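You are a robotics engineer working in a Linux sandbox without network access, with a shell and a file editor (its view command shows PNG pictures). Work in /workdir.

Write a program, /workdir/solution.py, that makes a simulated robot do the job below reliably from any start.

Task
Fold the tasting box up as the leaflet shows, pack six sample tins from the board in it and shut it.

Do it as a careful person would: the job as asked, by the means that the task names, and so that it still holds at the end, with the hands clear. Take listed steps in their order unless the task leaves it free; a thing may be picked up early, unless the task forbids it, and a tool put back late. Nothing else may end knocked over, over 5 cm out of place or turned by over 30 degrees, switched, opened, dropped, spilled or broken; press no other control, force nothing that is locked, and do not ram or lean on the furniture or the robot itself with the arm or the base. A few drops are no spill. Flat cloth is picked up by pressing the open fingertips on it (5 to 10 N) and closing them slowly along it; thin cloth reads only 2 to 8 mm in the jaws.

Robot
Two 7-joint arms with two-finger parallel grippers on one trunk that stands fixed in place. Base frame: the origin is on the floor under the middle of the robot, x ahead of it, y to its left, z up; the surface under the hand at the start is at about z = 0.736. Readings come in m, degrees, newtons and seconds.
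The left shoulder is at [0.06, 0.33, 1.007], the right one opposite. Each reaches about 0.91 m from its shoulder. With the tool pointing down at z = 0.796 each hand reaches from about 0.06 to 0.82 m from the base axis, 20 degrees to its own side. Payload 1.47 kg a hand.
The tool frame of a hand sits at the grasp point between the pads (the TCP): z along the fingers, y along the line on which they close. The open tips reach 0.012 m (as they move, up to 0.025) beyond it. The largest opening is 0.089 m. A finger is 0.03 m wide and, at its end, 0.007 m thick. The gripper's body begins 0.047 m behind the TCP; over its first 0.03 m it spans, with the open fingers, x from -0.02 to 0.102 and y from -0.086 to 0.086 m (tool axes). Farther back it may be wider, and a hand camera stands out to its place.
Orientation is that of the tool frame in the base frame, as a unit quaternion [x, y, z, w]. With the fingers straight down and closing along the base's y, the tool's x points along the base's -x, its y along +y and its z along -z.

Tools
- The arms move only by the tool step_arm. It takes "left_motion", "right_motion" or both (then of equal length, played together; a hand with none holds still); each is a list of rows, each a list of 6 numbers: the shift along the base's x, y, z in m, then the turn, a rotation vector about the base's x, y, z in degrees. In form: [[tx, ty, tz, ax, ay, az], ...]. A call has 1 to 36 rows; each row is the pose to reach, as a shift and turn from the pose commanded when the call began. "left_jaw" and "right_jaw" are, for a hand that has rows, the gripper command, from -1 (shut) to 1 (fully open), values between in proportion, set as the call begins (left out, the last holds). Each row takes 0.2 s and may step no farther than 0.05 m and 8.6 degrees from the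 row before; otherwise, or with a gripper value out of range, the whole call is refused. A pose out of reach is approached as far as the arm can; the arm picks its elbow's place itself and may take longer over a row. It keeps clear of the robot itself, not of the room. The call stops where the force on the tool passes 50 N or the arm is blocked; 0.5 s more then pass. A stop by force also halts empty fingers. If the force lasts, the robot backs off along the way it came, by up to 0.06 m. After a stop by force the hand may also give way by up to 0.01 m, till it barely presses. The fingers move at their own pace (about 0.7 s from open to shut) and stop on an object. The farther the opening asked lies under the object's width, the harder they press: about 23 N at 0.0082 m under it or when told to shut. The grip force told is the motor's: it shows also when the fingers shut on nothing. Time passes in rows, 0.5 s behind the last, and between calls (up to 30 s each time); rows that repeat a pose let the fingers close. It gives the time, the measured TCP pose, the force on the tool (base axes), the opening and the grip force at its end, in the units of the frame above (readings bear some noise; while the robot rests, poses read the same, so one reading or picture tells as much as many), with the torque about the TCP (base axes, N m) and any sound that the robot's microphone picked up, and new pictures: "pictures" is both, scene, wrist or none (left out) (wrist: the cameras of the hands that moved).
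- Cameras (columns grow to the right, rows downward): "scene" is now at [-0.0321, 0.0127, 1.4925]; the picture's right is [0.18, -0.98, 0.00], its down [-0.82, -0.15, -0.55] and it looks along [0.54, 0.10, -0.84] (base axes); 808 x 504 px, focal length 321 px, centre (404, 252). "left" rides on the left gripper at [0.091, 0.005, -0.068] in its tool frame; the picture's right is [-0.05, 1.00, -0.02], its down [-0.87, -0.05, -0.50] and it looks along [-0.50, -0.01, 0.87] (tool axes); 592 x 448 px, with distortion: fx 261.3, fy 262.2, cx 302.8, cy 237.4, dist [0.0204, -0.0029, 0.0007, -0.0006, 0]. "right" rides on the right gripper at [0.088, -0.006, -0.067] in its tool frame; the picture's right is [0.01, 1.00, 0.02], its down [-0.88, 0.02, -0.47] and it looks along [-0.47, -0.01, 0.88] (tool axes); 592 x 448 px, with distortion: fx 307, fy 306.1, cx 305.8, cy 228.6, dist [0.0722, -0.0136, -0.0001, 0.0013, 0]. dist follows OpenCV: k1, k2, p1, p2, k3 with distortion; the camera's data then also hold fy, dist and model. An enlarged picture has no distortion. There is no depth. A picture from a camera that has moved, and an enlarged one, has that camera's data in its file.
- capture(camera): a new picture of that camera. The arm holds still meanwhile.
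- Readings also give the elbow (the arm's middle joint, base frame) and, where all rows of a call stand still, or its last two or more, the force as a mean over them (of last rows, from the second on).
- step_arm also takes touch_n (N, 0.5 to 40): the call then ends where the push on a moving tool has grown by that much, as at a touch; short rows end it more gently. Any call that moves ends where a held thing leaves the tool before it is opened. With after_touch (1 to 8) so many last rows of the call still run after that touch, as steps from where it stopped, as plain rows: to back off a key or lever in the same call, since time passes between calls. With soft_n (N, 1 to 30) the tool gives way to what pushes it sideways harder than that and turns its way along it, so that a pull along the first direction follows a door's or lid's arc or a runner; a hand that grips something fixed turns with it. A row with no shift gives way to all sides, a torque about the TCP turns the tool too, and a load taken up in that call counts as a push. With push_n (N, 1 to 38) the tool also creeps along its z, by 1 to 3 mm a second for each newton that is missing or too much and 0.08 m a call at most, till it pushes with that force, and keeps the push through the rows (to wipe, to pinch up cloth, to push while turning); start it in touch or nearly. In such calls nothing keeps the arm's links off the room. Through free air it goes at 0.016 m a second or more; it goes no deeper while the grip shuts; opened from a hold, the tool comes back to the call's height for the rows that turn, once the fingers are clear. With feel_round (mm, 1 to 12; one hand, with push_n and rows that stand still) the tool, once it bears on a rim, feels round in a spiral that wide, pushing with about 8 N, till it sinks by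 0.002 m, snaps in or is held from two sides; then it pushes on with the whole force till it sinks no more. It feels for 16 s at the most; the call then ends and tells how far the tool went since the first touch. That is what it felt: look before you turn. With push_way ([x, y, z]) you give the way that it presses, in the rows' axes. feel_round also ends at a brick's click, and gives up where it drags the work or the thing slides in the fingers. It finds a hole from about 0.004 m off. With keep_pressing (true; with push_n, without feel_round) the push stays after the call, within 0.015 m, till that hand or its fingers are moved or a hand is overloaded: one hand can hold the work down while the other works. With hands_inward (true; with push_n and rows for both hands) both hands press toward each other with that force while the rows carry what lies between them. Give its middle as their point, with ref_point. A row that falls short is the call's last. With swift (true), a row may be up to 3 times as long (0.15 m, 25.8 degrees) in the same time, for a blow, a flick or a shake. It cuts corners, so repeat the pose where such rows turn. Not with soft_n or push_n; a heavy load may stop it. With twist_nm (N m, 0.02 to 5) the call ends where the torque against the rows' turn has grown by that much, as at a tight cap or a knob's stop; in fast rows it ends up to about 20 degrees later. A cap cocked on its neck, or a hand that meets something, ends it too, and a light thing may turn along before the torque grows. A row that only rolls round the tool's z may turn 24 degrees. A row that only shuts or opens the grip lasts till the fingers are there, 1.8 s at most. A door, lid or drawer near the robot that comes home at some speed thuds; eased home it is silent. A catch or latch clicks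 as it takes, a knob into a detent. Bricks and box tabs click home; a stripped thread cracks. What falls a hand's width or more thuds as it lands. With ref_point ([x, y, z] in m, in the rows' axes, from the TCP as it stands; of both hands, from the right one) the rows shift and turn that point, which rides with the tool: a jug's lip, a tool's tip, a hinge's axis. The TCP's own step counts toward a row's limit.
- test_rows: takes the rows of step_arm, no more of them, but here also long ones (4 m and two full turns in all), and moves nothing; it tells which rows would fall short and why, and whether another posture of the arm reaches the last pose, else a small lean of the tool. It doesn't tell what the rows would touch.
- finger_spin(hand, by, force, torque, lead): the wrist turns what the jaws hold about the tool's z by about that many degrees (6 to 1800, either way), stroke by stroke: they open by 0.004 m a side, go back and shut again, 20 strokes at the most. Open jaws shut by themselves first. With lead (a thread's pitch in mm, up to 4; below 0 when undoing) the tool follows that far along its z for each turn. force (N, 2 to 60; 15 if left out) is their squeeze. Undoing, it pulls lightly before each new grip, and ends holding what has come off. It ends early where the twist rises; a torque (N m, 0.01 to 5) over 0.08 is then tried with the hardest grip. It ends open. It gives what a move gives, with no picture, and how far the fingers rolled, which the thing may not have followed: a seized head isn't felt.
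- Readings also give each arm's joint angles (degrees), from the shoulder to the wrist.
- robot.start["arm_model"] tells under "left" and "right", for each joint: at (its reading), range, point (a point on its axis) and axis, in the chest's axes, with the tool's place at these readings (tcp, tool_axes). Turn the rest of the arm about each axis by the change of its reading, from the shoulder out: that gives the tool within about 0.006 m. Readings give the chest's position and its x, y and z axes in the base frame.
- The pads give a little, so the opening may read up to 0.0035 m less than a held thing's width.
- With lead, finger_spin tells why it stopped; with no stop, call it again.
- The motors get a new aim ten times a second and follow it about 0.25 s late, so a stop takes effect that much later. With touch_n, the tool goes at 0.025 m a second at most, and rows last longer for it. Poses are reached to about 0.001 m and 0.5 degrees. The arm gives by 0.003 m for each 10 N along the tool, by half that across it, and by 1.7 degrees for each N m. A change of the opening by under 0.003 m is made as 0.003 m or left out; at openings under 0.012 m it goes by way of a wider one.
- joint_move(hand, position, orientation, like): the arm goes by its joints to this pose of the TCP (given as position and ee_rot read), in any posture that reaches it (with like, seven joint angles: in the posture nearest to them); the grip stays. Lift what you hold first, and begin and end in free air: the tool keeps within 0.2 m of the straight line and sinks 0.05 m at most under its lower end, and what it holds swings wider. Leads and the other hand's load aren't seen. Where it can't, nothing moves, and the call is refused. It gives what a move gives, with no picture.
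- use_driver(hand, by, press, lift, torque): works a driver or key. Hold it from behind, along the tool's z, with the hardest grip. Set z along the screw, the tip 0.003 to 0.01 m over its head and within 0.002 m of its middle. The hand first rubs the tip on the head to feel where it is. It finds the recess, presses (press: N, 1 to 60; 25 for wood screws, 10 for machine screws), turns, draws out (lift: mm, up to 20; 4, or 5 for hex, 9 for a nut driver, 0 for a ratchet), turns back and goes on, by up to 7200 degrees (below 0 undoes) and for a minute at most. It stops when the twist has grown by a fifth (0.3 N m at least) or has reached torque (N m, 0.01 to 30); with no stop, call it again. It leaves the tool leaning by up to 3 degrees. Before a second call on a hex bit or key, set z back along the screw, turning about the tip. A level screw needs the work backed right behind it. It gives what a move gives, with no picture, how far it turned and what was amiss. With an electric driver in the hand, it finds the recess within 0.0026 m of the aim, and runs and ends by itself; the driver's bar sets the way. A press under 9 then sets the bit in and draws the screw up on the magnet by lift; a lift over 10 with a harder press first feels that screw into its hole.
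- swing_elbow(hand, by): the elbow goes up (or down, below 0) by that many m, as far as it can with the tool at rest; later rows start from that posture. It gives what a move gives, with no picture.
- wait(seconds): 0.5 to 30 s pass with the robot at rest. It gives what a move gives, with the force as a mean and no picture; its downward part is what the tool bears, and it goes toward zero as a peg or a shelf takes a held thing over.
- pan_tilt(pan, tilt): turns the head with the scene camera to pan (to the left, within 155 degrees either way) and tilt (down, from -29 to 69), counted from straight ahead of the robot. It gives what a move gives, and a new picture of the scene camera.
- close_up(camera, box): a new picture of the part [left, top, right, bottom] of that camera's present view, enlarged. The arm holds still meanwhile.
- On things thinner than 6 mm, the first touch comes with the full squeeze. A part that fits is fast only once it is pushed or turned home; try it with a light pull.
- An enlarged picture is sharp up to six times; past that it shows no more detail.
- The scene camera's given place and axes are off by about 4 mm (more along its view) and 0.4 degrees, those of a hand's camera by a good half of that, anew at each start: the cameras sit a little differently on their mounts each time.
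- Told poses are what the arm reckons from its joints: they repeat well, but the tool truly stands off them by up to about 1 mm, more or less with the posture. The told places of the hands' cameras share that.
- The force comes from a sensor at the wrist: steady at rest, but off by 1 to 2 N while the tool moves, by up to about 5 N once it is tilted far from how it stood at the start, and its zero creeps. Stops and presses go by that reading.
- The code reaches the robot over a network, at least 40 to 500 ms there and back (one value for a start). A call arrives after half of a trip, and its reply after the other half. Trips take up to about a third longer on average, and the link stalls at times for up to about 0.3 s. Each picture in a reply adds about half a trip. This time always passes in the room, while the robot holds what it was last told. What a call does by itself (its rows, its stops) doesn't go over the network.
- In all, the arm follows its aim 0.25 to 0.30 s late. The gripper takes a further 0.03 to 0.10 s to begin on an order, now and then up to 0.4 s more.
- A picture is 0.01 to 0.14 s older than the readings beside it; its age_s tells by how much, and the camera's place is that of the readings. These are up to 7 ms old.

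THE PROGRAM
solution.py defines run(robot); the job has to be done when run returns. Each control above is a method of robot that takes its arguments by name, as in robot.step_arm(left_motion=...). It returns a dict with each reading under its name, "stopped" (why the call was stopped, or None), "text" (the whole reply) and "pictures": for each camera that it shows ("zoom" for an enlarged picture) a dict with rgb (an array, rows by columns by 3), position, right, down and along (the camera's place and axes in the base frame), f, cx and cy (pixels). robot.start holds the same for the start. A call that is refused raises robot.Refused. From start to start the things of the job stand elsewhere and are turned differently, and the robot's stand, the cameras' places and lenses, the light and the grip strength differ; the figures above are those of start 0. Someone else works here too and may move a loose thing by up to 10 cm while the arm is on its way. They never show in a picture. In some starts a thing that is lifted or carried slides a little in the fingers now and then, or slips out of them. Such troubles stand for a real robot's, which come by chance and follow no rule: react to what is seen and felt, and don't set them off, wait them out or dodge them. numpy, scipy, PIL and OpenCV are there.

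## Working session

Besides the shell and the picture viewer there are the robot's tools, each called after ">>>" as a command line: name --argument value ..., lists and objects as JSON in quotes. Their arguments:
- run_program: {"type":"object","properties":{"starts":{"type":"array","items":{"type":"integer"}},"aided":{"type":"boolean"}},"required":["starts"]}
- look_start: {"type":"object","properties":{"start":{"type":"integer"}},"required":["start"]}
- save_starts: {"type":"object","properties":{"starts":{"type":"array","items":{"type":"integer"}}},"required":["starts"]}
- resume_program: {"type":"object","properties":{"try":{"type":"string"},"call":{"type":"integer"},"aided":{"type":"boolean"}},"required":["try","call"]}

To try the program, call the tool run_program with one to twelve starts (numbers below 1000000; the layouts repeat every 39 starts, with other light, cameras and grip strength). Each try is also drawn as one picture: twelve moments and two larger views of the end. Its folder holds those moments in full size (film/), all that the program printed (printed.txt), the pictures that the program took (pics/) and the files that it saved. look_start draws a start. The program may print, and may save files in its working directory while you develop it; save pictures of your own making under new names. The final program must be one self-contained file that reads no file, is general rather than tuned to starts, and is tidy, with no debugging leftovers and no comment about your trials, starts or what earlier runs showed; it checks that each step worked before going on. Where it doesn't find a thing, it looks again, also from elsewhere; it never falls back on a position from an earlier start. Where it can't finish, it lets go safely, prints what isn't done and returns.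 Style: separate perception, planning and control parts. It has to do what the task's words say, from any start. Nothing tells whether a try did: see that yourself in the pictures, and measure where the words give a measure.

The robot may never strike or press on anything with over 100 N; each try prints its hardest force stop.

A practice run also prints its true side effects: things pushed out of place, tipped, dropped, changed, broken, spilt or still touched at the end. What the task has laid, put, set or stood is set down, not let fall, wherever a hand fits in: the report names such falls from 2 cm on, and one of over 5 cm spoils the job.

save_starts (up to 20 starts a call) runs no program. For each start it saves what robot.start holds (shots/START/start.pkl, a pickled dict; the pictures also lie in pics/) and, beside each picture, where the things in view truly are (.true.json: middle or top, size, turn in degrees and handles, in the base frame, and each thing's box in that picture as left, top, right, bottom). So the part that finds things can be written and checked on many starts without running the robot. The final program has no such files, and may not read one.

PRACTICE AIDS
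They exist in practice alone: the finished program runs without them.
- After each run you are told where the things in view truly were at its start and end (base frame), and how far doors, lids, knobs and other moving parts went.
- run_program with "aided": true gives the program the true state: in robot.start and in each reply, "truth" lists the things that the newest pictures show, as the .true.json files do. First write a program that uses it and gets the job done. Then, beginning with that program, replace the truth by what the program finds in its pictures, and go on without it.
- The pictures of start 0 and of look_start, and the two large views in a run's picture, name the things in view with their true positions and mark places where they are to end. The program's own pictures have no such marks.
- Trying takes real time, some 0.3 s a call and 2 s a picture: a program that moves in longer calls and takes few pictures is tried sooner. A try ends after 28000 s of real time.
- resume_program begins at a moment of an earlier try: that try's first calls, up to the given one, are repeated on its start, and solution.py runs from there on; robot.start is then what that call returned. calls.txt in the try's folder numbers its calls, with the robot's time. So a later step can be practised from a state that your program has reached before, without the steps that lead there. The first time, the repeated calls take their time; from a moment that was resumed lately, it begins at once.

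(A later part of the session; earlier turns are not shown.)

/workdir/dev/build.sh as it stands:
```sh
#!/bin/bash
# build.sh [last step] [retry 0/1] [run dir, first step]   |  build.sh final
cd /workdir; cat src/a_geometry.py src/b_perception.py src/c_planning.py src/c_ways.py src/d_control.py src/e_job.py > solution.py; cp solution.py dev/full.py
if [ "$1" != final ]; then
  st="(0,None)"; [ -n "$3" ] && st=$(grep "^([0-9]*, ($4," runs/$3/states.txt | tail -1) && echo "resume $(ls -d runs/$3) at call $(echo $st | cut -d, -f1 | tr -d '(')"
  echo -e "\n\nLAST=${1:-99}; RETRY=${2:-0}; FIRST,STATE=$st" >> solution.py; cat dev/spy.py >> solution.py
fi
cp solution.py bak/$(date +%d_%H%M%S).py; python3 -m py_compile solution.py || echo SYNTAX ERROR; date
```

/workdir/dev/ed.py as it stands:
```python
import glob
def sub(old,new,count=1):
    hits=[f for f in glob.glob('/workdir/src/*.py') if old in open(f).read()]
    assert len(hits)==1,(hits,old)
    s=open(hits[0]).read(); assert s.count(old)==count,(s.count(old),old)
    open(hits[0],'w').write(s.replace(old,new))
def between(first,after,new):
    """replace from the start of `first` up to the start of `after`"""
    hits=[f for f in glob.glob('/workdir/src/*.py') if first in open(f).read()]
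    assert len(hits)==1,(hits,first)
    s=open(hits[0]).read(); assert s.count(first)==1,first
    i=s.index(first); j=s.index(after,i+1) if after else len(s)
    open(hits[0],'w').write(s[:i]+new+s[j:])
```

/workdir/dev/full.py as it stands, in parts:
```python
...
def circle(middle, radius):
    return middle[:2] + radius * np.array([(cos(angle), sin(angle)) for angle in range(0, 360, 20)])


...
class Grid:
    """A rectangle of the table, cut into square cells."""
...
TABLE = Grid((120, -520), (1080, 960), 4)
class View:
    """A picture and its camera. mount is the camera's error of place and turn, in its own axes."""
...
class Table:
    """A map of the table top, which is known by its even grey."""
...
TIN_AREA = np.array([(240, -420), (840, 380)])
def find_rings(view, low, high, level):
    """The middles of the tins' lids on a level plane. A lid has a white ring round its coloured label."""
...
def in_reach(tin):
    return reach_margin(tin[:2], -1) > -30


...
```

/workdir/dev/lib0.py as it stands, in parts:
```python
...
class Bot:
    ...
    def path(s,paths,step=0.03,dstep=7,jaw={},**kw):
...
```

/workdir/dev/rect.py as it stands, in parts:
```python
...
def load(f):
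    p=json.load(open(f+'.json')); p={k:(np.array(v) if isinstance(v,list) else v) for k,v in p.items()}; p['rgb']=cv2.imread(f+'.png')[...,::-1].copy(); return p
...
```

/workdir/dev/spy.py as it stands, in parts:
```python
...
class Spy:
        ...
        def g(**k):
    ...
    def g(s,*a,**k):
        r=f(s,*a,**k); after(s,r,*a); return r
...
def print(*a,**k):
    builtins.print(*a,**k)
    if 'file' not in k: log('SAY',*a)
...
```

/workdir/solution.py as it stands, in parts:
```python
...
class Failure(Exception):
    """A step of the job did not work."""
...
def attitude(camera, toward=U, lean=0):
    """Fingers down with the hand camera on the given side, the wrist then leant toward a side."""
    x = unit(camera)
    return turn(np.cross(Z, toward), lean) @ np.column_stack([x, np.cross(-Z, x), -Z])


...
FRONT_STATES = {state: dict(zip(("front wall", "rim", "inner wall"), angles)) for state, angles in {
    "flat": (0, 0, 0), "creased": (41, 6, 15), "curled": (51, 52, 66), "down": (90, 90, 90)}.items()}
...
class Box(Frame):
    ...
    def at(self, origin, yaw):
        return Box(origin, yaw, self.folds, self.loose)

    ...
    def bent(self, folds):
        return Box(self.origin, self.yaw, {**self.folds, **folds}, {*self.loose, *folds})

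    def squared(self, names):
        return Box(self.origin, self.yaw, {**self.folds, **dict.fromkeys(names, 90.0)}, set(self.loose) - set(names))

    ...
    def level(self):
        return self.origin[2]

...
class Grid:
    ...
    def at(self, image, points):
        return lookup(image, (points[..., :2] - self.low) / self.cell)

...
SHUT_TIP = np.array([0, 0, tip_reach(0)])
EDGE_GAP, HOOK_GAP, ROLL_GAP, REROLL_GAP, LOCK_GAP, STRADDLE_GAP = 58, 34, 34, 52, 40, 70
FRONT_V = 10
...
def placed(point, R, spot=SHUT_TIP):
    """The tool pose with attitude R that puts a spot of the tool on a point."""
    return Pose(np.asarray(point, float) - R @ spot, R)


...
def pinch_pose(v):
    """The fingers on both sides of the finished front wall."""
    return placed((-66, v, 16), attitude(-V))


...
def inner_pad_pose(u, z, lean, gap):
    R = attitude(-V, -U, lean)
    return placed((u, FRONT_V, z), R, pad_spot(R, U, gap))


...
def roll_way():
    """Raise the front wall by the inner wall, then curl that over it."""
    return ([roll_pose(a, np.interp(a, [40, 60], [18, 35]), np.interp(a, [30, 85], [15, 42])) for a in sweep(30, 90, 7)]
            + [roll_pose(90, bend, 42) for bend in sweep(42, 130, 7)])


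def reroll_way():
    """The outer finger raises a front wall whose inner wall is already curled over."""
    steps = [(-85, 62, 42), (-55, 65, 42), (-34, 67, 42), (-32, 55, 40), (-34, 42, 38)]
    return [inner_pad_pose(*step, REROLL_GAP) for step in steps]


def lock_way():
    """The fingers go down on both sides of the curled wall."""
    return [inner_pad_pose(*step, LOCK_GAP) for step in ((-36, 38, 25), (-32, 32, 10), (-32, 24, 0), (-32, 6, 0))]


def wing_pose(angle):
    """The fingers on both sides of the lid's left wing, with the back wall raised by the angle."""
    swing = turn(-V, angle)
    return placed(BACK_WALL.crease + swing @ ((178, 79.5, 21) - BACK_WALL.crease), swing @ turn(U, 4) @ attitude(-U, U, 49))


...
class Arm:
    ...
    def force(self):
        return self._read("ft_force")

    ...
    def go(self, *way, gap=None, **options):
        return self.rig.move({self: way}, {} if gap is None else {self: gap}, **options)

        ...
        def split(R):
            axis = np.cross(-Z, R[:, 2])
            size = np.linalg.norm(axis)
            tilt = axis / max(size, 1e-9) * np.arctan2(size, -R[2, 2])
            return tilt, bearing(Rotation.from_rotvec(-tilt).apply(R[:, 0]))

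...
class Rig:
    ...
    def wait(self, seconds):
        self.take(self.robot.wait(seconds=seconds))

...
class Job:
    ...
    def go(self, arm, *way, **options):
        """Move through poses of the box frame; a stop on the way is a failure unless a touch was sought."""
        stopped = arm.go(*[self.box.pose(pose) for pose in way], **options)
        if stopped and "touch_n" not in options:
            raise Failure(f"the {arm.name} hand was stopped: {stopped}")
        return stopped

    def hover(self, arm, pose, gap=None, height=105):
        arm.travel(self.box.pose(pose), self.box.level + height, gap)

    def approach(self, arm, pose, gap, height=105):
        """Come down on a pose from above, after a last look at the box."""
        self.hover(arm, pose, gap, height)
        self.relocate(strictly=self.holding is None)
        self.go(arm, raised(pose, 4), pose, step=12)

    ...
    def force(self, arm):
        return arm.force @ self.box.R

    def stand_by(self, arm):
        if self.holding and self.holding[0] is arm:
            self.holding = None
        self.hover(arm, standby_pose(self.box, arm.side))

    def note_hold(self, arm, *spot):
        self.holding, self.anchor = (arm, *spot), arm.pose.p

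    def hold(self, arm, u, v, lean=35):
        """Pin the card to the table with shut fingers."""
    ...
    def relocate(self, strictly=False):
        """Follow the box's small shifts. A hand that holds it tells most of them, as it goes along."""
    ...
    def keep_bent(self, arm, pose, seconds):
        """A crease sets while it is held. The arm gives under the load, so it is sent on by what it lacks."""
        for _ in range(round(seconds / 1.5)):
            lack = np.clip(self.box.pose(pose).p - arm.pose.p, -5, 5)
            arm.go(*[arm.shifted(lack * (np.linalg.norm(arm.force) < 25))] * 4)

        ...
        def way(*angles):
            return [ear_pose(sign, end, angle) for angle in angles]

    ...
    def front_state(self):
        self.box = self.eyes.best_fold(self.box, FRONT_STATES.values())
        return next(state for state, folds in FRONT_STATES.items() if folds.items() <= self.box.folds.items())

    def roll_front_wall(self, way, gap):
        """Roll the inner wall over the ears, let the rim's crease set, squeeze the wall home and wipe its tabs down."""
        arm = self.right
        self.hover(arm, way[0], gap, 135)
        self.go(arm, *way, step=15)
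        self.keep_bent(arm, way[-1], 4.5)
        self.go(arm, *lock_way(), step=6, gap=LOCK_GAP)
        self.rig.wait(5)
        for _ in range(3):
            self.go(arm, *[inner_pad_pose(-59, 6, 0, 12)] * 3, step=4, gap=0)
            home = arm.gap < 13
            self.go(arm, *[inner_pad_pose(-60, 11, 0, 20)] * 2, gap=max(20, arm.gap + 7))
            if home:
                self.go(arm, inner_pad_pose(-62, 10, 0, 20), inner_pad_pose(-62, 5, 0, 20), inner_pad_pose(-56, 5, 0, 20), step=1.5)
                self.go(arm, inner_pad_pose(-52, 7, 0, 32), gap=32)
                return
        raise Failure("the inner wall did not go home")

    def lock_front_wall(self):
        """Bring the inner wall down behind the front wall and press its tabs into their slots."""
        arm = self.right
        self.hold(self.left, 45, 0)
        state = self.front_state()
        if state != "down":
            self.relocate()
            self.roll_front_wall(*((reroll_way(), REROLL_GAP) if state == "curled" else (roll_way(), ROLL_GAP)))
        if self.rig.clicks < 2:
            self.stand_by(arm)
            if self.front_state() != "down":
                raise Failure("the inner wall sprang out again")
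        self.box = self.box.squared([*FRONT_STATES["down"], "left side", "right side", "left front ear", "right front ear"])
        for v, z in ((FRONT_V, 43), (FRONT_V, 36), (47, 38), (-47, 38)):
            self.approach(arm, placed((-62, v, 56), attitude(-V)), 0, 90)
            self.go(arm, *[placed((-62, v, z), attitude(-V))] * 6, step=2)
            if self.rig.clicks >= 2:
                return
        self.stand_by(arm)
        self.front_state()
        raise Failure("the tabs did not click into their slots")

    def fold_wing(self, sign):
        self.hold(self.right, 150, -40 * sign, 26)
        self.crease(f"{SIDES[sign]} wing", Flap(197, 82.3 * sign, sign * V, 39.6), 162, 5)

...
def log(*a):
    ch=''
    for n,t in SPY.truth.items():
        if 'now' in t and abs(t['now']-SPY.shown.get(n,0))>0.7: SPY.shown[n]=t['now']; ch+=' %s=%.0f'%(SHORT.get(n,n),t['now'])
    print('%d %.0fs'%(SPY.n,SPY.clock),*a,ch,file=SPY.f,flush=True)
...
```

View /workdir/view/a.png

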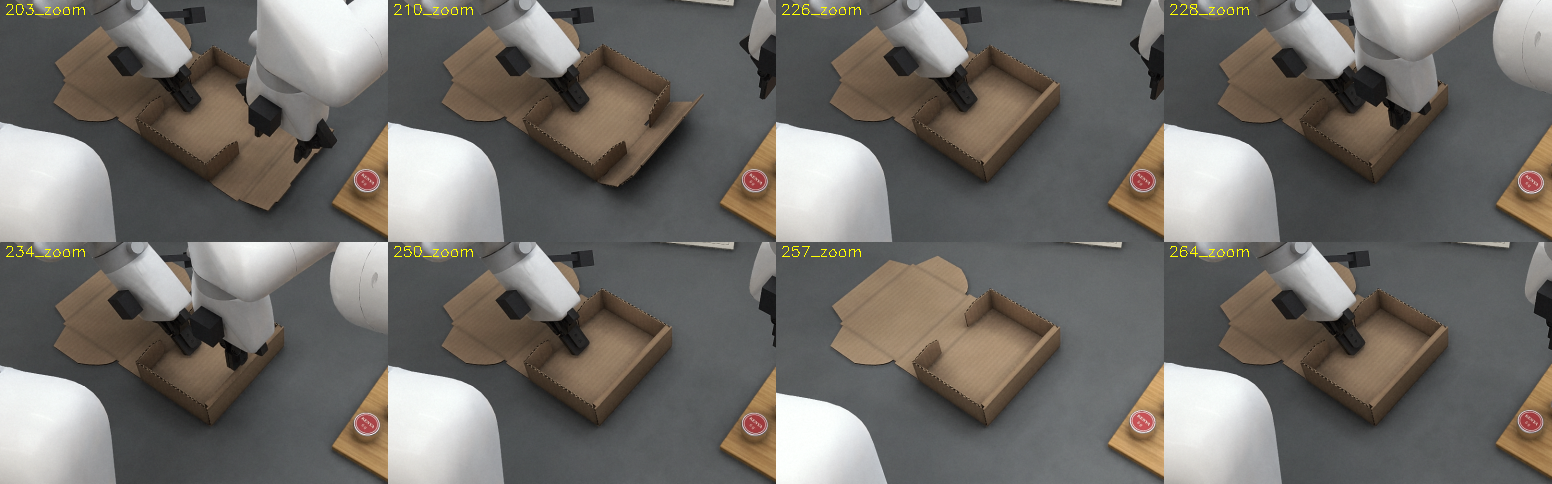

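```bash
cd /workdir && dev/build.sh 11 0 087_start139 10 && cat >> solution.py <<'E'

def tweak(job):
    log('START', [l for l in SPY.start['text'].split('\n') if not l.startswith(('left_','right_','chest','head'))])
    job.box=job.box.bent(FRONT_STATES['down'])
    def rest(way,gap):
        job.go(job.right, inner_pad_pose(-52, 7, 0, 32), gap=32)
    job.roll_front_wall=rest
    first=[1]; old=job.front_state
    job.front_state=lambda: 'creased' if first and first.pop() else old()
    take=SPY._take
    def t(r):
        if 'heard' in r.get('text','') and r.get('pictures'): log('HEARD IN PICTURE',r['text'][:200])
        return take(r)
    SPY._take=t
E
```

```text
resume runs/087_start139 at call 184
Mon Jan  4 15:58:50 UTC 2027
```

>>> resume_program --try "086_start139" --call 187 --aided true

```text
start 139: the program ran to its end; ended at 418 s after 29 calls; force stops 0; side effects: taster is still touched; picture: runs/088_start139/film.png
truly, at the start (base frame, m): tasting box middle [0.419, 0.236, 0.745], turned -94.0 degrees; sample tin middle [0.389, 0.051, 0.764], turned -117.0 degrees; tasting box inside top [0.421, 0.236, 0.746], turned -94.0 degrees; sample tin middle [0.537, 0.011, 0.764], turned 153.0 degrees; sample tin middle [0.355, -0.047, 0.764], turned -120.0 degrees; sample tin middle [0.505, -0.092, 0.764], turned -77.0 degrees; sample tin middle [0.406, -0.047, 0.764], turned 88.0 degrees; sample tin middle [0.429, 0.012, 0.764], turned -89.0 degrees; board middle [0.441, -0.017, 0.749], turned -107.0 degrees; tasting box left side middle [0.427, 0.346, 0.745], turned to 0.0 degrees (shut 90.0, open 0.0); tasting box front wall middle [0.326, 0.242, 0.745], turned to -0.0 degrees (shut 90.0, open 0.0); tasting box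 back wall middle [0.512, 0.229, 0.745], turned to -0.0 degrees (shut 90.0, open 0.0); tasting box wall top middle [0.299, 0.244, 0.745], turned to -0.0 degrees (shut 90.0, open 0.0); burr spring middle [0.549, -0.327, 0.749], turned -26.0 degrees; tasting box right back ear middle [0.504, 0.119, 0.745], turned to 0.0 degrees (shut 90.0, open 0.0); tasting box left front ear middle [0.333, 0.353, 0.745], turned to -0.0 degrees (shut 90.0, open 0.0)
truly, at the end (base frame, m): tasting box middle [0.44, 0.301, 0.745], turned -18.0 degrees; sample tin middle [0.389, 0.051, 0.764], turned -117.0 degrees; tasting box inside top [0.44, 0.303, 0.746], turned -18.0 degrees; sample tin middle [0.537, 0.011, 0.764], turned 153.0 degrees; sample tin middle [0.355, -0.047, 0.764], turned -120.0 degrees; sample tin middle [0.505, -0.092, 0.764], turned -77.0 degrees; sample tin middle [0.406, -0.047, 0.764], turned 88.0 degrees; sample tin middle [0.429, 0.012, 0.764], turned -89.0 degrees; tasting box back wall middle [0.469, 0.39, 0.745], turned to 0.2 degrees (shut 90.0, open 0.0); tasting box left back ear middle [0.405, 0.385, 0.769], turned to 84.0 degrees (shut 90.0, open 0.0); tasting box right back ear middle [0.518, 0.348, 0.769], turned to 83.6 degrees (shut 90.0, open 0.0); tasting box left side middle [0.358, 0.328, 0.769], turned to 90.1 degrees (shut 90.0, open 0.0); tasting box right side middle [0.522, 0.274, 0.769], turned to 90.1 degrees (shut 90.0, open 0.0); tasting box inner wall middle [0.421, 0.242, 0.772], turned to 107.1 degrees (shut 90.0, open 0.0); tasting box wall top middle [0.419, 0.238, 0.794], turned to 69.9 degrees (shut 90.0, open 0.0); tasting box front wall middle [0.418, 0.235, 0.769], turned to 89.6 degrees (shut 90.0, open 0.0)
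truly, parts that move: tasting box left side turns from 90 (shut) to 0 (open) degrees: 0 at the start, 0 to 159.8 on the way, 90.1 at the end; tasting box front wall turns from 90 (shut) to 0 (open) degrees: -0 at the start, -0 to 90.6 on the way, 89.6 at the end; tasting box back wall turns from 90 (shut) to 0 (open) degrees: -0 at the start, -0 to 0.8 on the way, 0.2 at the end; tasting box wall top turns from 90 (shut) to 0 (open) degrees: -0 at the start, -0 to 97.3 on the way, 69.9 at the end; tasting box right back ear turns from 90 (shut) to 0 (open) degrees: 0 at the start, -75.5 to 83.7 on the way, 83.6 at the end; tasting box left front ear turns from 90 (shut) to 0 (open) degrees: -0 at the start, -74.6 to 91.7 on the way, 89.6 at the end; tasting box left back ear turns from 90 (shut) to 0 (open) degrees: 0 at the start, -74.6 to 84.1 on the way, 84 at the end; tasting box right side turns from 90 (shut) to 0 (open) degrees: 0 at the start, 0 to 160 on the way, 90.1 at the end
FAIL 10 Failure('the tabs did not click into their slots')
in=107 fw=90 top=70 Lfe=90 bw=0 Lbe=84 Rbe=84 Rfe=90 Ls=90 Rs=90
```

```bash
cd /workdir && cut -c1-170 runs/088_start139/log.txt | grep -v " fit " | head -40
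```

```text
185 374s START ['clock: 374.4', "right joints allow a turn about the tool's z of: [110.0, -270.0]"]  in=109 fw=90 top=70 Lfe=90 Lbe=84 Rbe=84 Rfe=90
185 374s STEP 10 lock_front_wall 
187 377s   R[-67.6 10.0 6.7] F[-0.0 -0.5 0.3] g32  
188 378s   R[-67.8 10.0 80.6] F[-0.2 -0.4 0.5] g32  
189 380s   R[-237.5 -107.7 129.2] F[-0.1 -0.4 0.3] g32   Ls=90 Rs=90
190 380s   angle {'front wall': 90, 'rim': 90, 'inner wall': 90} 
191 382s   R[-61.6 8.5 66.3] F[0.0 -1.3 0.4] g0  
193 384s   R[-62.4 10.4 55.5] F[0.1 -0.5 0.3] g0  
194 387s   R[-61.4 10.4 53.1] F[-6.3 0.4 13.4] g0   fw=90 top=69
195 389s   R[-61.5 10.3 66.6] F[0.2 -0.7 0.1] g0   in=108 fw=90 top=70
196 390s   R[-63.0 10.1 65.6] F[0.2 -0.6 0.2] g0  
198 392s   R[-61.8 9.3 56.3] F[0.1 -0.7 0.3] g0  
199 396s   R[-60.0 9.2 52.8] F[-12.4 2.2 23.6] g0   in=109 fw=91 top=69
200 397s   R[-61.7 10.1 65.6] F[-0.6 -0.7 0.5] g0   in=108 fw=90 top=70
201 399s   R[-61.9 46.3 65.6] F[0.1 -0.6 0.1] g0  
203 401s   R[-61.6 47.4 56.3] F[-0.3 -0.6 0.0] g0  
204 405s   R[-60.4 48.2 52.7] F[-11.2 1.2 20.9] g0   in=109 fw=91 top=69
205 406s   R[-61.9 47.9 65.5] F[-0.3 -0.9 -0.6] g0   in=108 fw=90 top=70
206 407s   R[-61.0 -45.5 67.2] F[0.6 0.2 0.2] g0  
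208 409s   R[-62.9 -48.7 54.8] F[0.1 -0.7 0.3] g0  
209 413s   R[-61.7 -48.6 52.5] F[-11.2 3.0 21.1] g0   in=108 fw=91 top=69
210 415s   R[-63.1 -48.9 78.1] F[0.3 -0.6 0.3] g0   in=107 fw=90 top=70
211 417s   R[-237.1 -107.9 130.2] F[0.1 -0.7 0.2] g0  
212 417s   angle {'front wall': 90, 'rim': 90, 'inner wall': 90} 
212 417s FAIL Traceback (most recent call last):
  File "solution.py", line 1867, in run
    else: step[1](*step[2:])
          ~~~~~~~^^^^^^^^^^^
  File "solution.py", line 1573, in lock_front_wall
    raise Failure("the tabs did not click into their slots")
<run_path>.Failure: the tabs did not click into their slots
 
212 417s SAY FAIL 10 Failure('the tabs did not click into their slots') 
212 417s END 
212 417s SAY in=107 fw=90 top=70 Lfe=90 bw=0 Lbe=84 Rbe=84 Rfe=90 Ls=90 Rs=90 
```

```bash
cd /workdir; cat > dev/w139.py <<'E'

def tweak(job):
    job.box=job.box.bent(FRONT_STATES['down']).at([440,301,job.box.level],72); job.note_hold(job.left,45,0); job.relocate(); job.relocate()
    arm=job.right; P=inner_pad_pose
    job.go(arm,*[P(-60,11,0,20)]*2,gap=20)
    for u in (-66,-70,-74):
        log('WIPE',u)
        job.go(arm,P(-56,14,0,20),step=4)
        job.go(arm,P(u,14,0,20),step=3)
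        job.go(arm,P(u,5,0,20),step=1.5)
        job.go(arm,P(-56,5,0,20),step=3)
    job.go(arm,P(-52,7,0,32),gap=32)
    for z in (43,36):
        job.approach(arm, placed((-62, 10, 56), attitude(-V)), 0, 90)
        job.go(arm, *[placed((-62, 10, z), attitude(-V))] * 6, step=2)
    job.go(arm,placed((-62, 10, 60), attitude(-V)))
    job.rig.wait(3)
E
dev/build.sh 10 0 087_start139 10 && cat dev/w139.py >> solution.py
```

```text
resume runs/087_start139 at call 184
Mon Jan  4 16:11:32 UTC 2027
```

>>> resume_program --try "086_start139" --call 187 --aided true

```text
start 139: the program ran to its end; ended at 422 s after 30 calls; force stops 0; side effects: taster is still touched; picture: runs/089_start139/film.png
truly, at the start (base frame, m): tasting box middle [0.419, 0.236, 0.745], turned -94.0 degrees; sample tin middle [0.389, 0.051, 0.764], turned -117.0 degrees; tasting box inside top [0.421, 0.236, 0.746], turned -94.0 degrees; sample tin middle [0.537, 0.011, 0.764], turned 153.0 degrees; sample tin middle [0.355, -0.047, 0.764], turned -120.0 degrees; sample tin middle [0.505, -0.092, 0.764], turned -77.0 degrees; sample tin middle [0.406, -0.047, 0.764], turned 88.0 degrees; sample tin middle [0.429, 0.012, 0.764], turned -89.0 degrees; board middle [0.441, -0.017, 0.749], turned -107.0 degrees; tasting box left side middle [0.427, 0.346, 0.745], turned to 0.0 degrees (shut 90.0, open 0.0); tasting box front wall middle [0.326, 0.242, 0.745], turned to -0.0 degrees (shut 90.0, open 0.0); tasting box back wall middle [0.512, 0.229, 0.745], turned to -0.0 degrees (shut 90.0, open 0.0); tasting box wall top middle [0.299, 0.244, 0.745], turned to -0.0 degrees (shut 90.0, open 0.0); burr spring middle [0.549, -0.327, 0.749], turned -26.0 degrees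; tasting box right back ear middle [0.504, 0.119, 0.745], turned to 0.0 degrees (shut 90.0, open 0.0); tasting box left front ear middle [0.333, 0.353, 0.745], turned to -0.0 degrees (shut 90.0, open 0.0)
truly, at the end (base frame, m): tasting box middle [0.438, 0.296, 0.745], turned -18.0 degrees; sample tin middle [0.389, 0.051, 0.764], turned -117.0 degrees; tasting box inside top [0.438, 0.298, 0.746], turned -18.0 degrees; sample tin middle [0.537, 0.011, 0.764], turned 153.0 degrees; sample tin middle [0.355, -0.047, 0.764], turned -120.0 degrees; sample tin middle [0.505, -0.092, 0.764], turned -77.0 degrees; sample tin middle [0.406, -0.047, 0.764], turned 88.0 degrees; sample tin middle [0.429, 0.012, 0.764], turned -89.0 degrees; tasting box wall top middle [0.417, 0.234, 0.793], turned to 90.0 degrees (shut 90.0, open 0.0); tasting box back wall middle [0.467, 0.385, 0.745], turned to 0.2 degrees (shut 90.0, open 0.0); tasting box inner wall middle [0.418, 0.237, 0.769], turned to 89.2 degrees (shut 90.0, open 0.0); tasting box front wall middle [0.416, 0.231, 0.769], turned to 89.4 degrees (shut 90.0, open 0.0); tasting box left back ear middle [0.403, 0.38, 0.769], turned to 84.0 degrees (shut 90.0, open 0.0); tasting box right back ear middle [0.516, 0.343, 0.769], turned to 83.6 degrees (shut 90.0, open 0.0); tasting box right front ear middle [0.471, 0.216, 0.769], turned to 89.6 degrees (shut 90.0, open 0.0); tasting box left side middle [0.356, 0.324, 0.769], turned to 90.1 degrees (shut 90.0, open 0.0)
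truly, parts that move: tasting box left side turns from 90 (shut) to 0 (open) degrees: 0 at the start, 0 to 90.1 on the way, 90.1 at the end; tasting box front wall turns from 90 (shut) to 0 (open) degrees: -0 at the start, -0 to 90.7 on the way, 89.4 at the end; tasting box back wall turns from 90 (shut) to 0 (open) degrees: -0 at the start, -0 to 0.2 on the way, 0.2 at the end; tasting box wall top turns from 90 (shut) to 0 (open) degrees: -0 at the start, -0 to 90 on the way, 90 at the end; tasting box right back ear turns from 90 (shut) to 0 (open) degrees: 0 at the start, 0 to 83.6 on the way, 83.6 at the end; tasting box left front ear turns from 90 (shut) to 0 (open) degrees: -0 at the start, -0 to -0 on the way, -0 at the end; tasting box inner wall turns from 90 (shut) to 0 (open) degrees: 108.8 at the start, 89.2 to 109.1 on the way, 89.2 at the end; tasting box left back ear turns from 90 (shut) to 0 (open) degrees: 84.1 at the start, 84 to 84.1 on the way, 84 at the end
done
in=89 fw=89 top=90 bw=0 Lbe=84 Rbe=84 Rfe=90 Ls=90 Rs=90
```

```bash
cd /workdir && cut -c1-150 runs/089_start139/log.txt | head -40
```

```text
186 374s   fit [439.3 300.5 72.1] q1.00 err[-0.7 -0.5 0.2 0.1]  in=109 fw=90 top=70 Lbe=84 Rbe=84 Rfe=90 Ls=90 Rs=90
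187 374s   fit [439.2 300.4 72.1] q1.00 err[-0.8 -0.6 0.2 0.1] 
188 377s   R[-69.4 9.4 11.0] F[0.7 -1.0 0.7] g20  
188 377s WIPE -66 
189 379s   R[-65.9 9.5 13.9] F[-0.1 -0.6 0.2] g20  
190 380s   R[-71.4 9.6 14.5] F[11.2 -2.4 -3.6] g22  
191 382s   R[-71.4 9.9 9.9] F[5.7 -0.7 3.7] g21 > heard: click, click  in=100 top=80
192 384s   R[-66.5 10.0 5.1] F[0.1 -0.6 0.2] g20   in=99
192 384s WIPE -70 
193 385s   R[-66.3 10.0 13.7] F[0.2 -0.7 0.0] g20  
194 387s   R[-74.2 10.2 14.3] F[14.3 -2.4 -4.6] g23   in=100
195 389s   R[-73.8 10.0 13.1] F[8.8 -0.9 5.4] g22  
196 391s   R[-65.8 10.1 5.8] F[0.2 -0.8 0.3] g20   in=98 top=82
196 391s WIPE -74 
197 393s   R[-66.4 9.4 13.9] F[0.0 -0.7 0.1] g20  
198 395s   R[-77.6 10.2 13.2] F[18.4 -2.3 -7.0] g24   in=99
199 397s   R[-76.9 10.2 13.2] F[9.9 -0.5 6.0] g22  
200 399s   R[-66.0 9.3 5.6] F[0.2 -0.6 0.1] g20   in=97 top=82
201 401s   R[-68.0 9.6 6.6] F[0.2 -0.4 0.1] g32  
202 402s   R[-68.4 9.9 65.3] F[-0.0 -0.5 0.5] g32  
203 404s   R[-61.8 9.5 66.1] F[0.0 -0.4 0.0] g0  
204 404s   fit [437.1 295.8 71.9] q1.00 err[-0.9 -0.2 0.2 -0.1] 
205 406s   R[-61.8 10.3 55.5] F[0.2 -0.7 0.2] g0  
206 409s   R[-60.8 10.3 51.7] F[-4.5 1.2 11.8] g0   fw=91
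207 410s   R[-61.6 10.1 65.9] F[0.4 -0.3 -0.2] g0   fw=89
208 411s   R[-61.9 10.5 65.4] F[0.2 -0.7 0.2] g0  
209 411s   fit [437.1 295.8 71.8] q1.00 err[-0.9 -0.2 0.2 -0.2] 
210 413s   R[-62.1 9.3 56.4] F[0.0 -0.7 0.0] g0  
211 417s   R[-60.6 9.2 50.9] F[-8.2 1.1 19.6] g0   in=89 fw=91 top=90 Rfe=91
212 418s   R[-62.2 9.7 60.1] F[0.2 -0.3 0.2] g0   fw=89 Rfe=90
213 422s   L[40.3 -0.4 4.2] F[-5.6 0.7 34.4] g0 R[-62.4 9.7 59.6] F[0.1 -0.5 0.0] g0  
213 422s SAY done 
213 422s END 
213 422s SAY in=89 fw=89 top=90 bw=0 Lbe=84 Rbe=84 Rfe=90 Ls=90 Rs=90 
```

```bash
cd /workdir && python3 - <<'E'
import sys; sys.path.insert(0,'/workdir/dev')
from ed import *
between("    def roll_front_wall(self, way, gap):","    def fold_wing(",'''    def roll_front_wall(self, way, gap):
        """Roll the inner wall over the ears, let the rim's crease set and squeeze the wall home."""
        arm = self.right
        self.hover(arm, way[0], gap, 135)
        self.go(arm, *way, step=15)
        self.keep_bent(arm, way[-1], 4.5)
        self.go(arm, *lock_way(), step=6, gap=LOCK_GAP)
        self.rig.wait(5)
        for _ in range(3):
            self.go(arm, *[inner_pad_pose(-59, 6, 0, 12)] * 3, step=4, gap=0)
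            home = arm.gap < 13
            self.go(arm, *[wipe_pose(-60, 11)] * 2, gap=max(WIPE_GAP, arm.gap + 7))
            if home:
                return
        raise Failure("the inner wall did not go home")

    def wipe_tabs(self):
        """The inner finger pushes the inner wall over the slots and drags its tabs down into them."""
        arm = self.right
        for u in (-66, -69, -72):
            self.go(arm, wipe_pose(-57, 14), wipe_pose(u, 14), step=3, gap=WIPE_GAP)
            self.go(arm, *[wipe_pose(u, 5)] * 3, wipe_pose(-57, 5), step=1.5)
            if self.rig.clicks >= 2:
                break
        self.go(arm, inner_pad_pose(-52, 7, 0, 32), gap=32)

    def press_rim(self, v):
        """Shut fingers press the rim down, ever harder, till it lies level."""
        self.approach(self.right, rim_pose(v, 56), 0, 90)
        for z in (44, 41, 38, 35, 32):
            self.go(self.right, *[rim_pose(v, z)] * 2, step=2)
            if self.right.force[2] > 22:
                return

    def lock_front_wall(self):
        """Bring the inner wall down behind the front wall and press its tabs into their slots."""
        arm = self.right
        self.hold(self.left, 45, 0)
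        state = self.front_state()
        if state == "down":
            self.approach(arm, pinch_pose(FRONT_V), 32)
        else:
            self.relocate()
            self.roll_front_wall(*((reroll_way(), REROLL_GAP) if state == "curled" else (roll_way(), ROLL_GAP)))
        self.wipe_tabs()
        if self.rig.clicks < 2:
            self.stand_by(arm)
            if self.front_state() != "down":
                raise Failure("the inner wall sprang out again")
        self.box = self.box.squared([*FRONT_STATES["down"], "left side", "right side", "left front ear", "right front ear"])
        for v in (FRONT_V, 47, -47):
            self.press_rim(v)
            if self.rig.clicks >= 2:
                return
        self.stand_by(arm)
        self.front_state()
        raise Failure("the tabs did not click into their slots")

''')
sub("""EDGE_GAP, HOOK_GAP, ROLL_GAP, REROLL_GAP, LOCK_GAP, STRADDLE_GAP = 58, 34, 34, 52, 40, 70""",
"""EDGE_GAP, HOOK_GAP, ROLL_GAP, REROLL_GAP, LOCK_GAP, WIPE_GAP, STRADDLE_GAP = 58, 34, 34, 52, 40, 20, 70""")
sub("""def wing_pose(angle):""",'''def wipe_pose(u, z):
    return inner_pad_pose(u, z, 0, WIPE_GAP)


def rim_pose(v, z):
    """Shut fingers over the inner edge of the rim."""
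    return placed((-62, v, z), attitude(-V))


def wing_pose(angle):''')
E
dev/build.sh 11 1 087_start139 10 && cat >> solution.py <<'E'

def tweak(job):
    job.box=job.box.bent(FRONT_STATES['down']).at([440,301,job.box.level],72); job.note_hold(job.left,45,0); job.relocate(); job.relocate()
    job.go(job.right, inner_pad_pose(-52, 7, 0, 32), gap=32); job.stand_by(job.right)
E
python3 - <<'E'
import glob,cv2,numpy as np
fs=sorted(glob.glob('/workdir/runs/086_start129/pics/*_scene.png'))[1:]+sorted(glob.glob('/workdir/runs/086_start129/film/*.png'))[-1:]
T=[]
for f in fs:
    im=cv2.resize(cv2.imread(f),(808,504))[170:370,330:630].copy(); cv2.putText(im,f.split('/')[-1][:-4],(4,14),0,0.5,(0,255,255),1); T.append(im)
while len(T)%5: T.append(T[0]*0)
cv2.imwrite('/workdir/view/a.png',np.vstack([np.hstack(T[k:k+5]) for k in range(0,len(T),5)]))
E
```

```text
resume runs/087_start139 at call 184
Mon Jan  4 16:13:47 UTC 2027
```

>>> resume_program --try "086_start139" --call 187 --aided true

```text
start 139: the program ran to its end; ended at 414 s after 25 calls; force stops 0; side effects: taster is still touched; taster roll is still touched; picture: runs/090_start139/film.png
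truly, at the start (base frame, m): tasting box middle [0.419, 0.236, 0.745], turned -94.0 degrees; sample tin middle [0.389, 0.051, 0.764], turned -117.0 degrees; tasting box inside top [0.421, 0.236, 0.746], turned -94.0 degrees; sample tin middle [0.537, 0.011, 0.764], turned 153.0 degrees; sample tin middle [0.355, -0.047, 0.764], turned -120.0 degrees; sample tin middle [0.505, -0.092, 0.764], turned -77.0 degrees; sample tin middle [0.406, -0.047, 0.764], turned 88.0 degrees; sample tin middle [0.429, 0.012, 0.764], turned -89.0 degrees; board middle [0.441, -0.017, 0.749], turned -107.0 degrees; tasting box left side middle [0.427, 0.346, 0.745], turned to 0.0 degrees (shut 90.0, open 0.0); tasting box front wall middle [0.326, 0.242, 0.745], turned to -0.0 degrees (shut 90.0, open 0.0); tasting box back wall middle [0.512, 0.229, 0.745], turned to -0.0 degrees (shut 90.0, open 0.0); tasting box wall top middle [0.299, 0.244, 0.745], turned to -0.0 degrees (shut 90.0, open 0.0); burr spring middle [0.549, -0.327, 0.749], turned -26.0 degrees; tasting box right back ear middle [0.504, 0.119, 0.745], turned to 0.0 degrees (shut 90.0, open 0.0); tasting box left front ear middle [0.333, 0.353, 0.745], turned to -0.0 degrees (shut 90.0, open 0.0)
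truly, at the end (base frame, m): tasting box middle [0.44, 0.3, 0.745], turned -18.0 degrees; sample tin middle [0.389, 0.051, 0.764], turned -117.0 degrees; tasting box inside top [0.44, 0.302, 0.746], turned -18.0 degrees; sample tin middle [0.537, 0.011, 0.764], turned 153.0 degrees; sample tin middle [0.355, -0.047, 0.764], turned -120.0 degrees; sample tin middle [0.505, -0.092, 0.764], turned -77.0 degrees; sample tin middle [0.406, -0.047, 0.764], turned 88.0 degrees; sample tin middle [0.429, 0.012, 0.764], turned -89.0 degrees; tasting box wall top middle [0.419, 0.238, 0.793], turned to 93.8 degrees (shut 90.0, open 0.0); tasting box back wall middle [0.469, 0.389, 0.745], turned to 0.2 degrees (shut 90.0, open 0.0); tasting box inner wall middle [0.42, 0.242, 0.769], turned to 85.4 degrees (shut 90.0, open 0.0); tasting box front wall middle [0.418, 0.235, 0.769], turned to 90.7 degrees (shut 90.0, open 0.0); tasting box left back ear middle [0.404, 0.384, 0.769], turned to 84.0 degrees (shut 90.0, open 0.0); tasting box right back ear middle [0.518, 0.347, 0.769], turned to 83.6 degrees (shut 90.0, open 0.0); tasting box right front ear middle [0.474, 0.22, 0.769], turned to 90.9 degrees (shut 90.0, open 0.0); tasting box left side middle [0.357, 0.327, 0.769], turned to 90.1 degrees (shut 90.0, open 0.0)
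truly, parts that move: tasting box left side turns from 90 (shut) to 0 (open) degrees: 0 at the start, 0 to 90.1 on the way, 90.1 at the end; tasting box front wall turns from 90 (shut) to 0 (open) degrees: -0 at the start, -0 to 90.7 on the way, 90.7 at the end; tasting box back wall turns from 90 (shut) to 0 (open) degrees: -0 at the start, -0 to 0.2 on the way, 0.2 at the end; tasting box wall top turns from 90 (shut) to 0 (open) degrees: -0 at the start, -0 to 93.8 on the way, 93.8 at the end; tasting box right back ear turns from 90 (shut) to 0 (open) degrees: 0 at the start, 0 to 83.6 on the way, 83.6 at the end; tasting box left front ear turns from 90 (shut) to 0 (open) degrees: -0 at the start, -0 to -0 on the way, -0 at the end; tasting box inner wall turns from 90 (shut) to 0 (open) degrees: 108.8 at the start, 85.4 to 109.6 on the way, 85.4 at the end; tasting box left back ear turns from 90 (shut) to 0 (open) degrees: 84.1 at the start, 84 to 84.1 on the way, 84 at the end
done
in=85 fw=91 top=94 bw=0 Lbe=84 Rbe=84 Rfe=91 Ls=90 Rs=90 lid=-0
```

```bash
cd /workdir && cut -c1-150 runs/090_start139/log.txt | grep -v " fit " | head -30
```

```text
188 378s   R[-67.4 9.9 7.1] F[0.1 -0.6 0.2] g32  
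189 379s   R[-67.8 9.5 80.2] F[0.2 -0.5 -0.2] g32  
190 381s   R[-240.0 -98.5 131.0] F[-0.0 -0.5 0.2] g32  
190 381s STEP 10 lock_front_wall 
191 381s   angle {'front wall': 90, 'rim': 90, 'inner wall': 90} 
192 384s   R[-67.5 8.3 81.1] F[0.2 -0.7 0.2] g32  
194 388s   R[-65.6 11.1 14.5] F[0.2 -0.6 0.4] g32  
195 390s   R[-70.9 11.2 14.1] F[10.1 -2.0 -3.4] g22  
196 393s   R[-66.0 11.6 3.9] F[-0.0 -0.6 0.3] g20  
197 396s   R[-73.3 11.4 13.3] F[13.9 -2.6 -4.6] g22   in=110 top=70
198 400s   R[-66.3 10.9 4.0] F[0.2 -0.6 0.1] g20 > heard: click, click  in=98 top=81
199 401s   R[-67.4 11.5 5.8] F[0.1 -0.6 0.1] g32  
200 402s   R[-67.5 11.4 64.4] F[0.1 -0.6 0.0] g32  
201 404s   R[-62.1 9.9 65.6] F[0.2 -0.6 0.2] g0  
203 405s   R[-61.7 10.0 56.8] F[0.2 -0.6 0.2] g0  
204 408s   R[-60.6 9.8 51.9] F[-3.6 0.8 10.1] g0   fw=91
205 409s   R[-60.4 9.8 51.4] F[-6.2 1.2 14.2] g0   in=95 top=84
206 410s   R[-60.1 9.9 50.9] F[-7.9 1.5 17.1] g0   in=90 top=89 Rfe=91
207 412s   R[-59.8 9.7 50.2] F[-8.6 1.1 20.5] g0   in=86 top=93
208 414s   R[-58.8 9.5 50.1] F[-9.6 1.3 23.1] g0  
208 414s SAY done 
208 414s END 
208 414s SAY in=85 fw=91 top=94 bw=0 Lbe=84 Rbe=84 Rfe=91 Ls=90 Rs=90 lid=-0 
```

View /workdir/view/a.png

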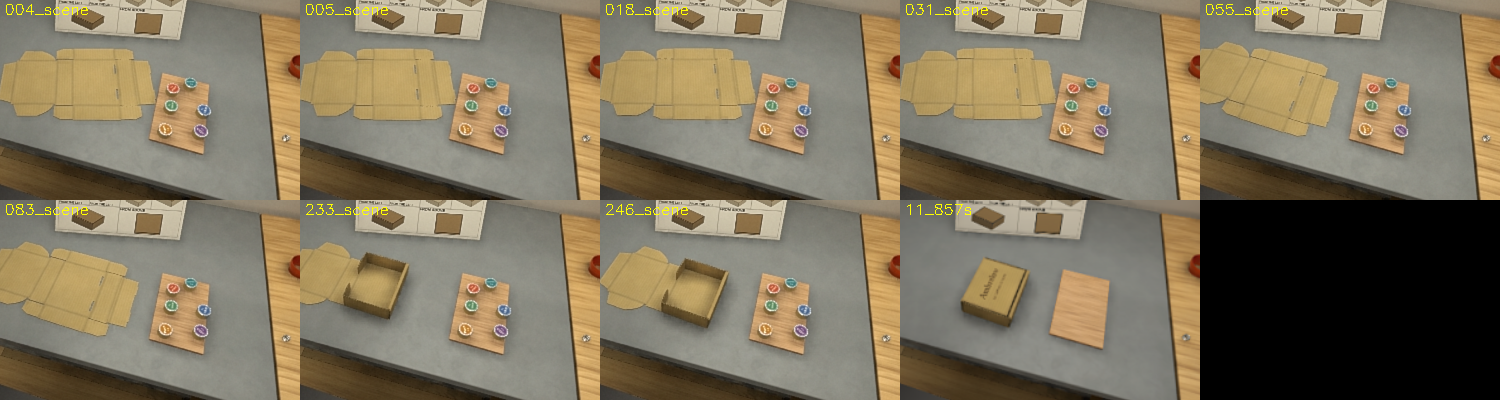

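```bash
cd /workdir && python3 - <<'E'
import sys; sys.path.insert(0,'/workdir/dev')
from ed import *
sub("for u in (-66, -69, -72):","for u in (-68, -70, -72):")
sub("if self.right.force[2] > 22:","if self.right.force[2] > 18:")
E
dev/build.sh final; python3 - <<'E'
import glob,cv2,json,sys,numpy as np
sys.path.insert(0,'/workdir/dev'); from full import *
fs=sorted(glob.glob('/workdir/runs/086_start129/pics/*_right.png'))[2:]
T=[]; g=Grid((380,-210),(660,-20),1)
for f in fs:
    p=json.load(open(f[:-3]+'json')); p=p.get('camera',p) if isinstance(p.get('camera'),dict) else p; p['rgb']=cv2.imread(f)[...,::-1]
    v=View(p,np.zeros(6)); im=np.nan_to_num(np.dstack([v.at(p['rgb'][...,k],g.points,772) for k in (2,1,0)])).astype(np.uint8).copy()
    for x,y in [(498,-84),(559,-81),(511,-171),(595,-128),(443,-167),(419,-79)]: cv2.circle(im,(x-380,y+210),18,(0,255,255),1)
    cv2.putText(im,f.split('/')[-1][:3],(4,14),0,0.5,(0,255,255),1); T.append(im)
while len(T)%5: T.append(T[0]*0)
cv2.imwrite('/workdir/view/a.png',np.vstack([np.hstack(T[k:k+5]) for k in range(0,len(T),5)]))
E
```

```text
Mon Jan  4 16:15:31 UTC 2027
```

View /workdir/view/a.png

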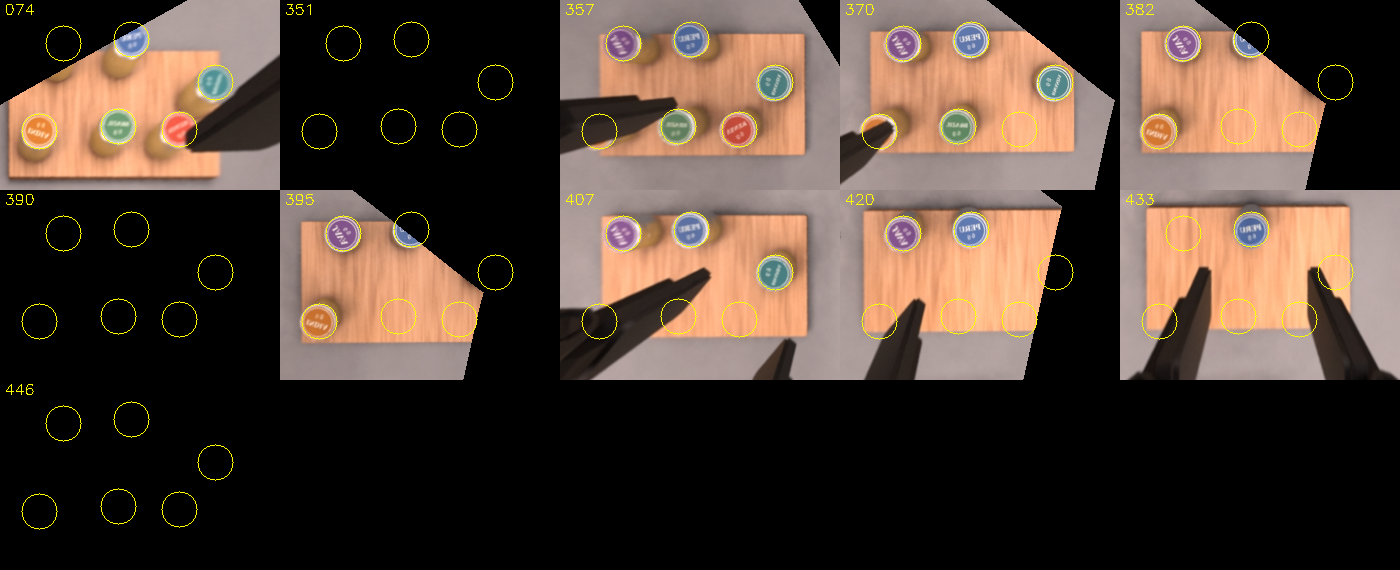

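```bash
cd /workdir && python3 - <<'E'
import glob,cv2,json,sys,numpy as np
sys.path.insert(0,'/workdir/dev'); from full import *
fs=sorted(glob.glob('/workdir/runs/086_start129/pics/*_zoom.png'))[-10:]
T=[]; g=Grid((380,-130),(660,0),1)
for f in fs:
    p=json.load(open(f[:-3]+'json')); p=p.get('camera',p) if isinstance(p.get('camera'),dict) else p; p['rgb']=cv2.imread(f)[...,::-1]
    v=View(p,np.zeros(6)); im=np.nan_to_num(np.dstack([v.at(p['rgb'][...,k],g.points,752) for k in (2,1,0)])).astype(np.uint8).copy()
    cv2.rectangle(im,(13,-60),(243,90),(0,255,255),1)
    cv2.putText(im,f.split('/')[-1][:3],(24,120),0,0.5,(0,255,255),1); T.append(im)
cv2.imwrite('/workdir/view/a.png',np.vstack([np.hstack(T[k:k+5]) for k in range(0,len(T),5)]))
E
```

```text
(no output)
```

View /workdir/view/a.png

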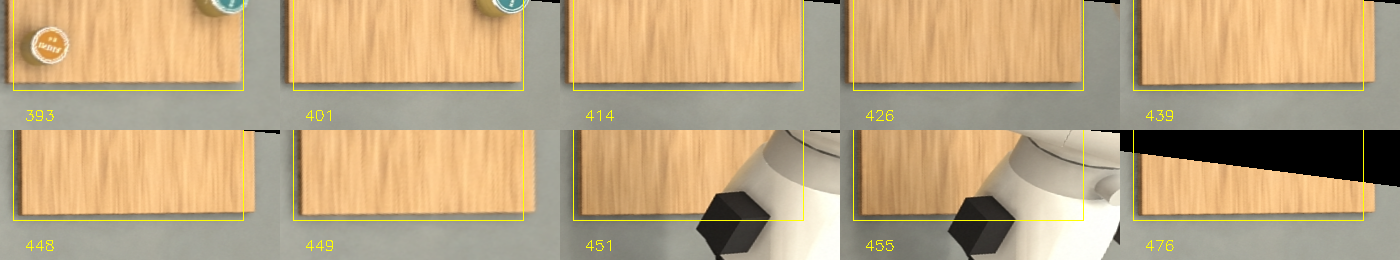

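```bash
cd /workdir && cat > dev/wood.py <<'E'
import glob,cv2,json,sys,numpy as np
sys.path.insert(0,'/workdir/dev'); from full import *
def load(f):
    p=json.load(open(f[:-3]+'json')); p=p.get('camera',p) if isinstance(p.get('camera'),dict) else p; p['rgb']=cv2.imread(f)[...,::-1]
    return View(p,np.zeros(6))
num=lambda f:int(f.split('/')[-1][:3]); out=[]
for d in sorted(glob.glob('/workdir/runs/08[456]_*')):
    r=[f for f in sorted(glob.glob(d+'/pics/*_right.png')) if num(f)>200]
    if not r: continue
    v=load([f for f in sorted(glob.glob(d+'/pics/*_zoom.png')) if num(f)>num(r[0])][1])
    t=Table(load(sorted(glob.glob(d+'/pics/*_scene.png'))[-1]),741)
    rings=[q for q in find_rings(v,*TIN_AREA,772) if TABLE.at(t.inside,q[None])>0 and in_reach(q)][:6]
    w=[v.at(v.warmth,circle(q,42),751)-t.grey for q in rings]
    out.append('%s n%d wood%.2f grey%.2f min@.5=%.2f min@.25=%.2f'%(d[-3:],len(rings),np.median(w),np.percentile(w,4),min(np.mean(a>.5) for a in w),min(np.mean(a>.25) for a in w)))
print('\n'.join(sorted(out,key=lambda s:s.split('wood')[1])[:7])); print(min(s.split('min@.25=')[1] for s in out), max(s.split('grey')[1][:5] for s in out))
E
python3 dev/wood.py
```

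```text
129 n6 wood0.48 grey-0.02 min@.5=0.11 min@.25=0.50
132 n6 wood0.49 grey-0.42 min@.5=0.11 min@.25=0.44
121 n6 wood0.50 grey-0.01 min@.5=0.39 min@.25=0.44
138 n6 wood0.51 grey-0.00 min@.5=0.28 min@.25=0.33
113 n6 wood0.54 grey-0.01 min@.5=0.39 min@.25=0.44
120 n6 wood0.54 grey-0.02 min@.5=0.33 min@.25=0.44
133 n6 wood0.54 grey-0.02 min@.5=0.39 min@.25=0.44
0.33 -0.42
```

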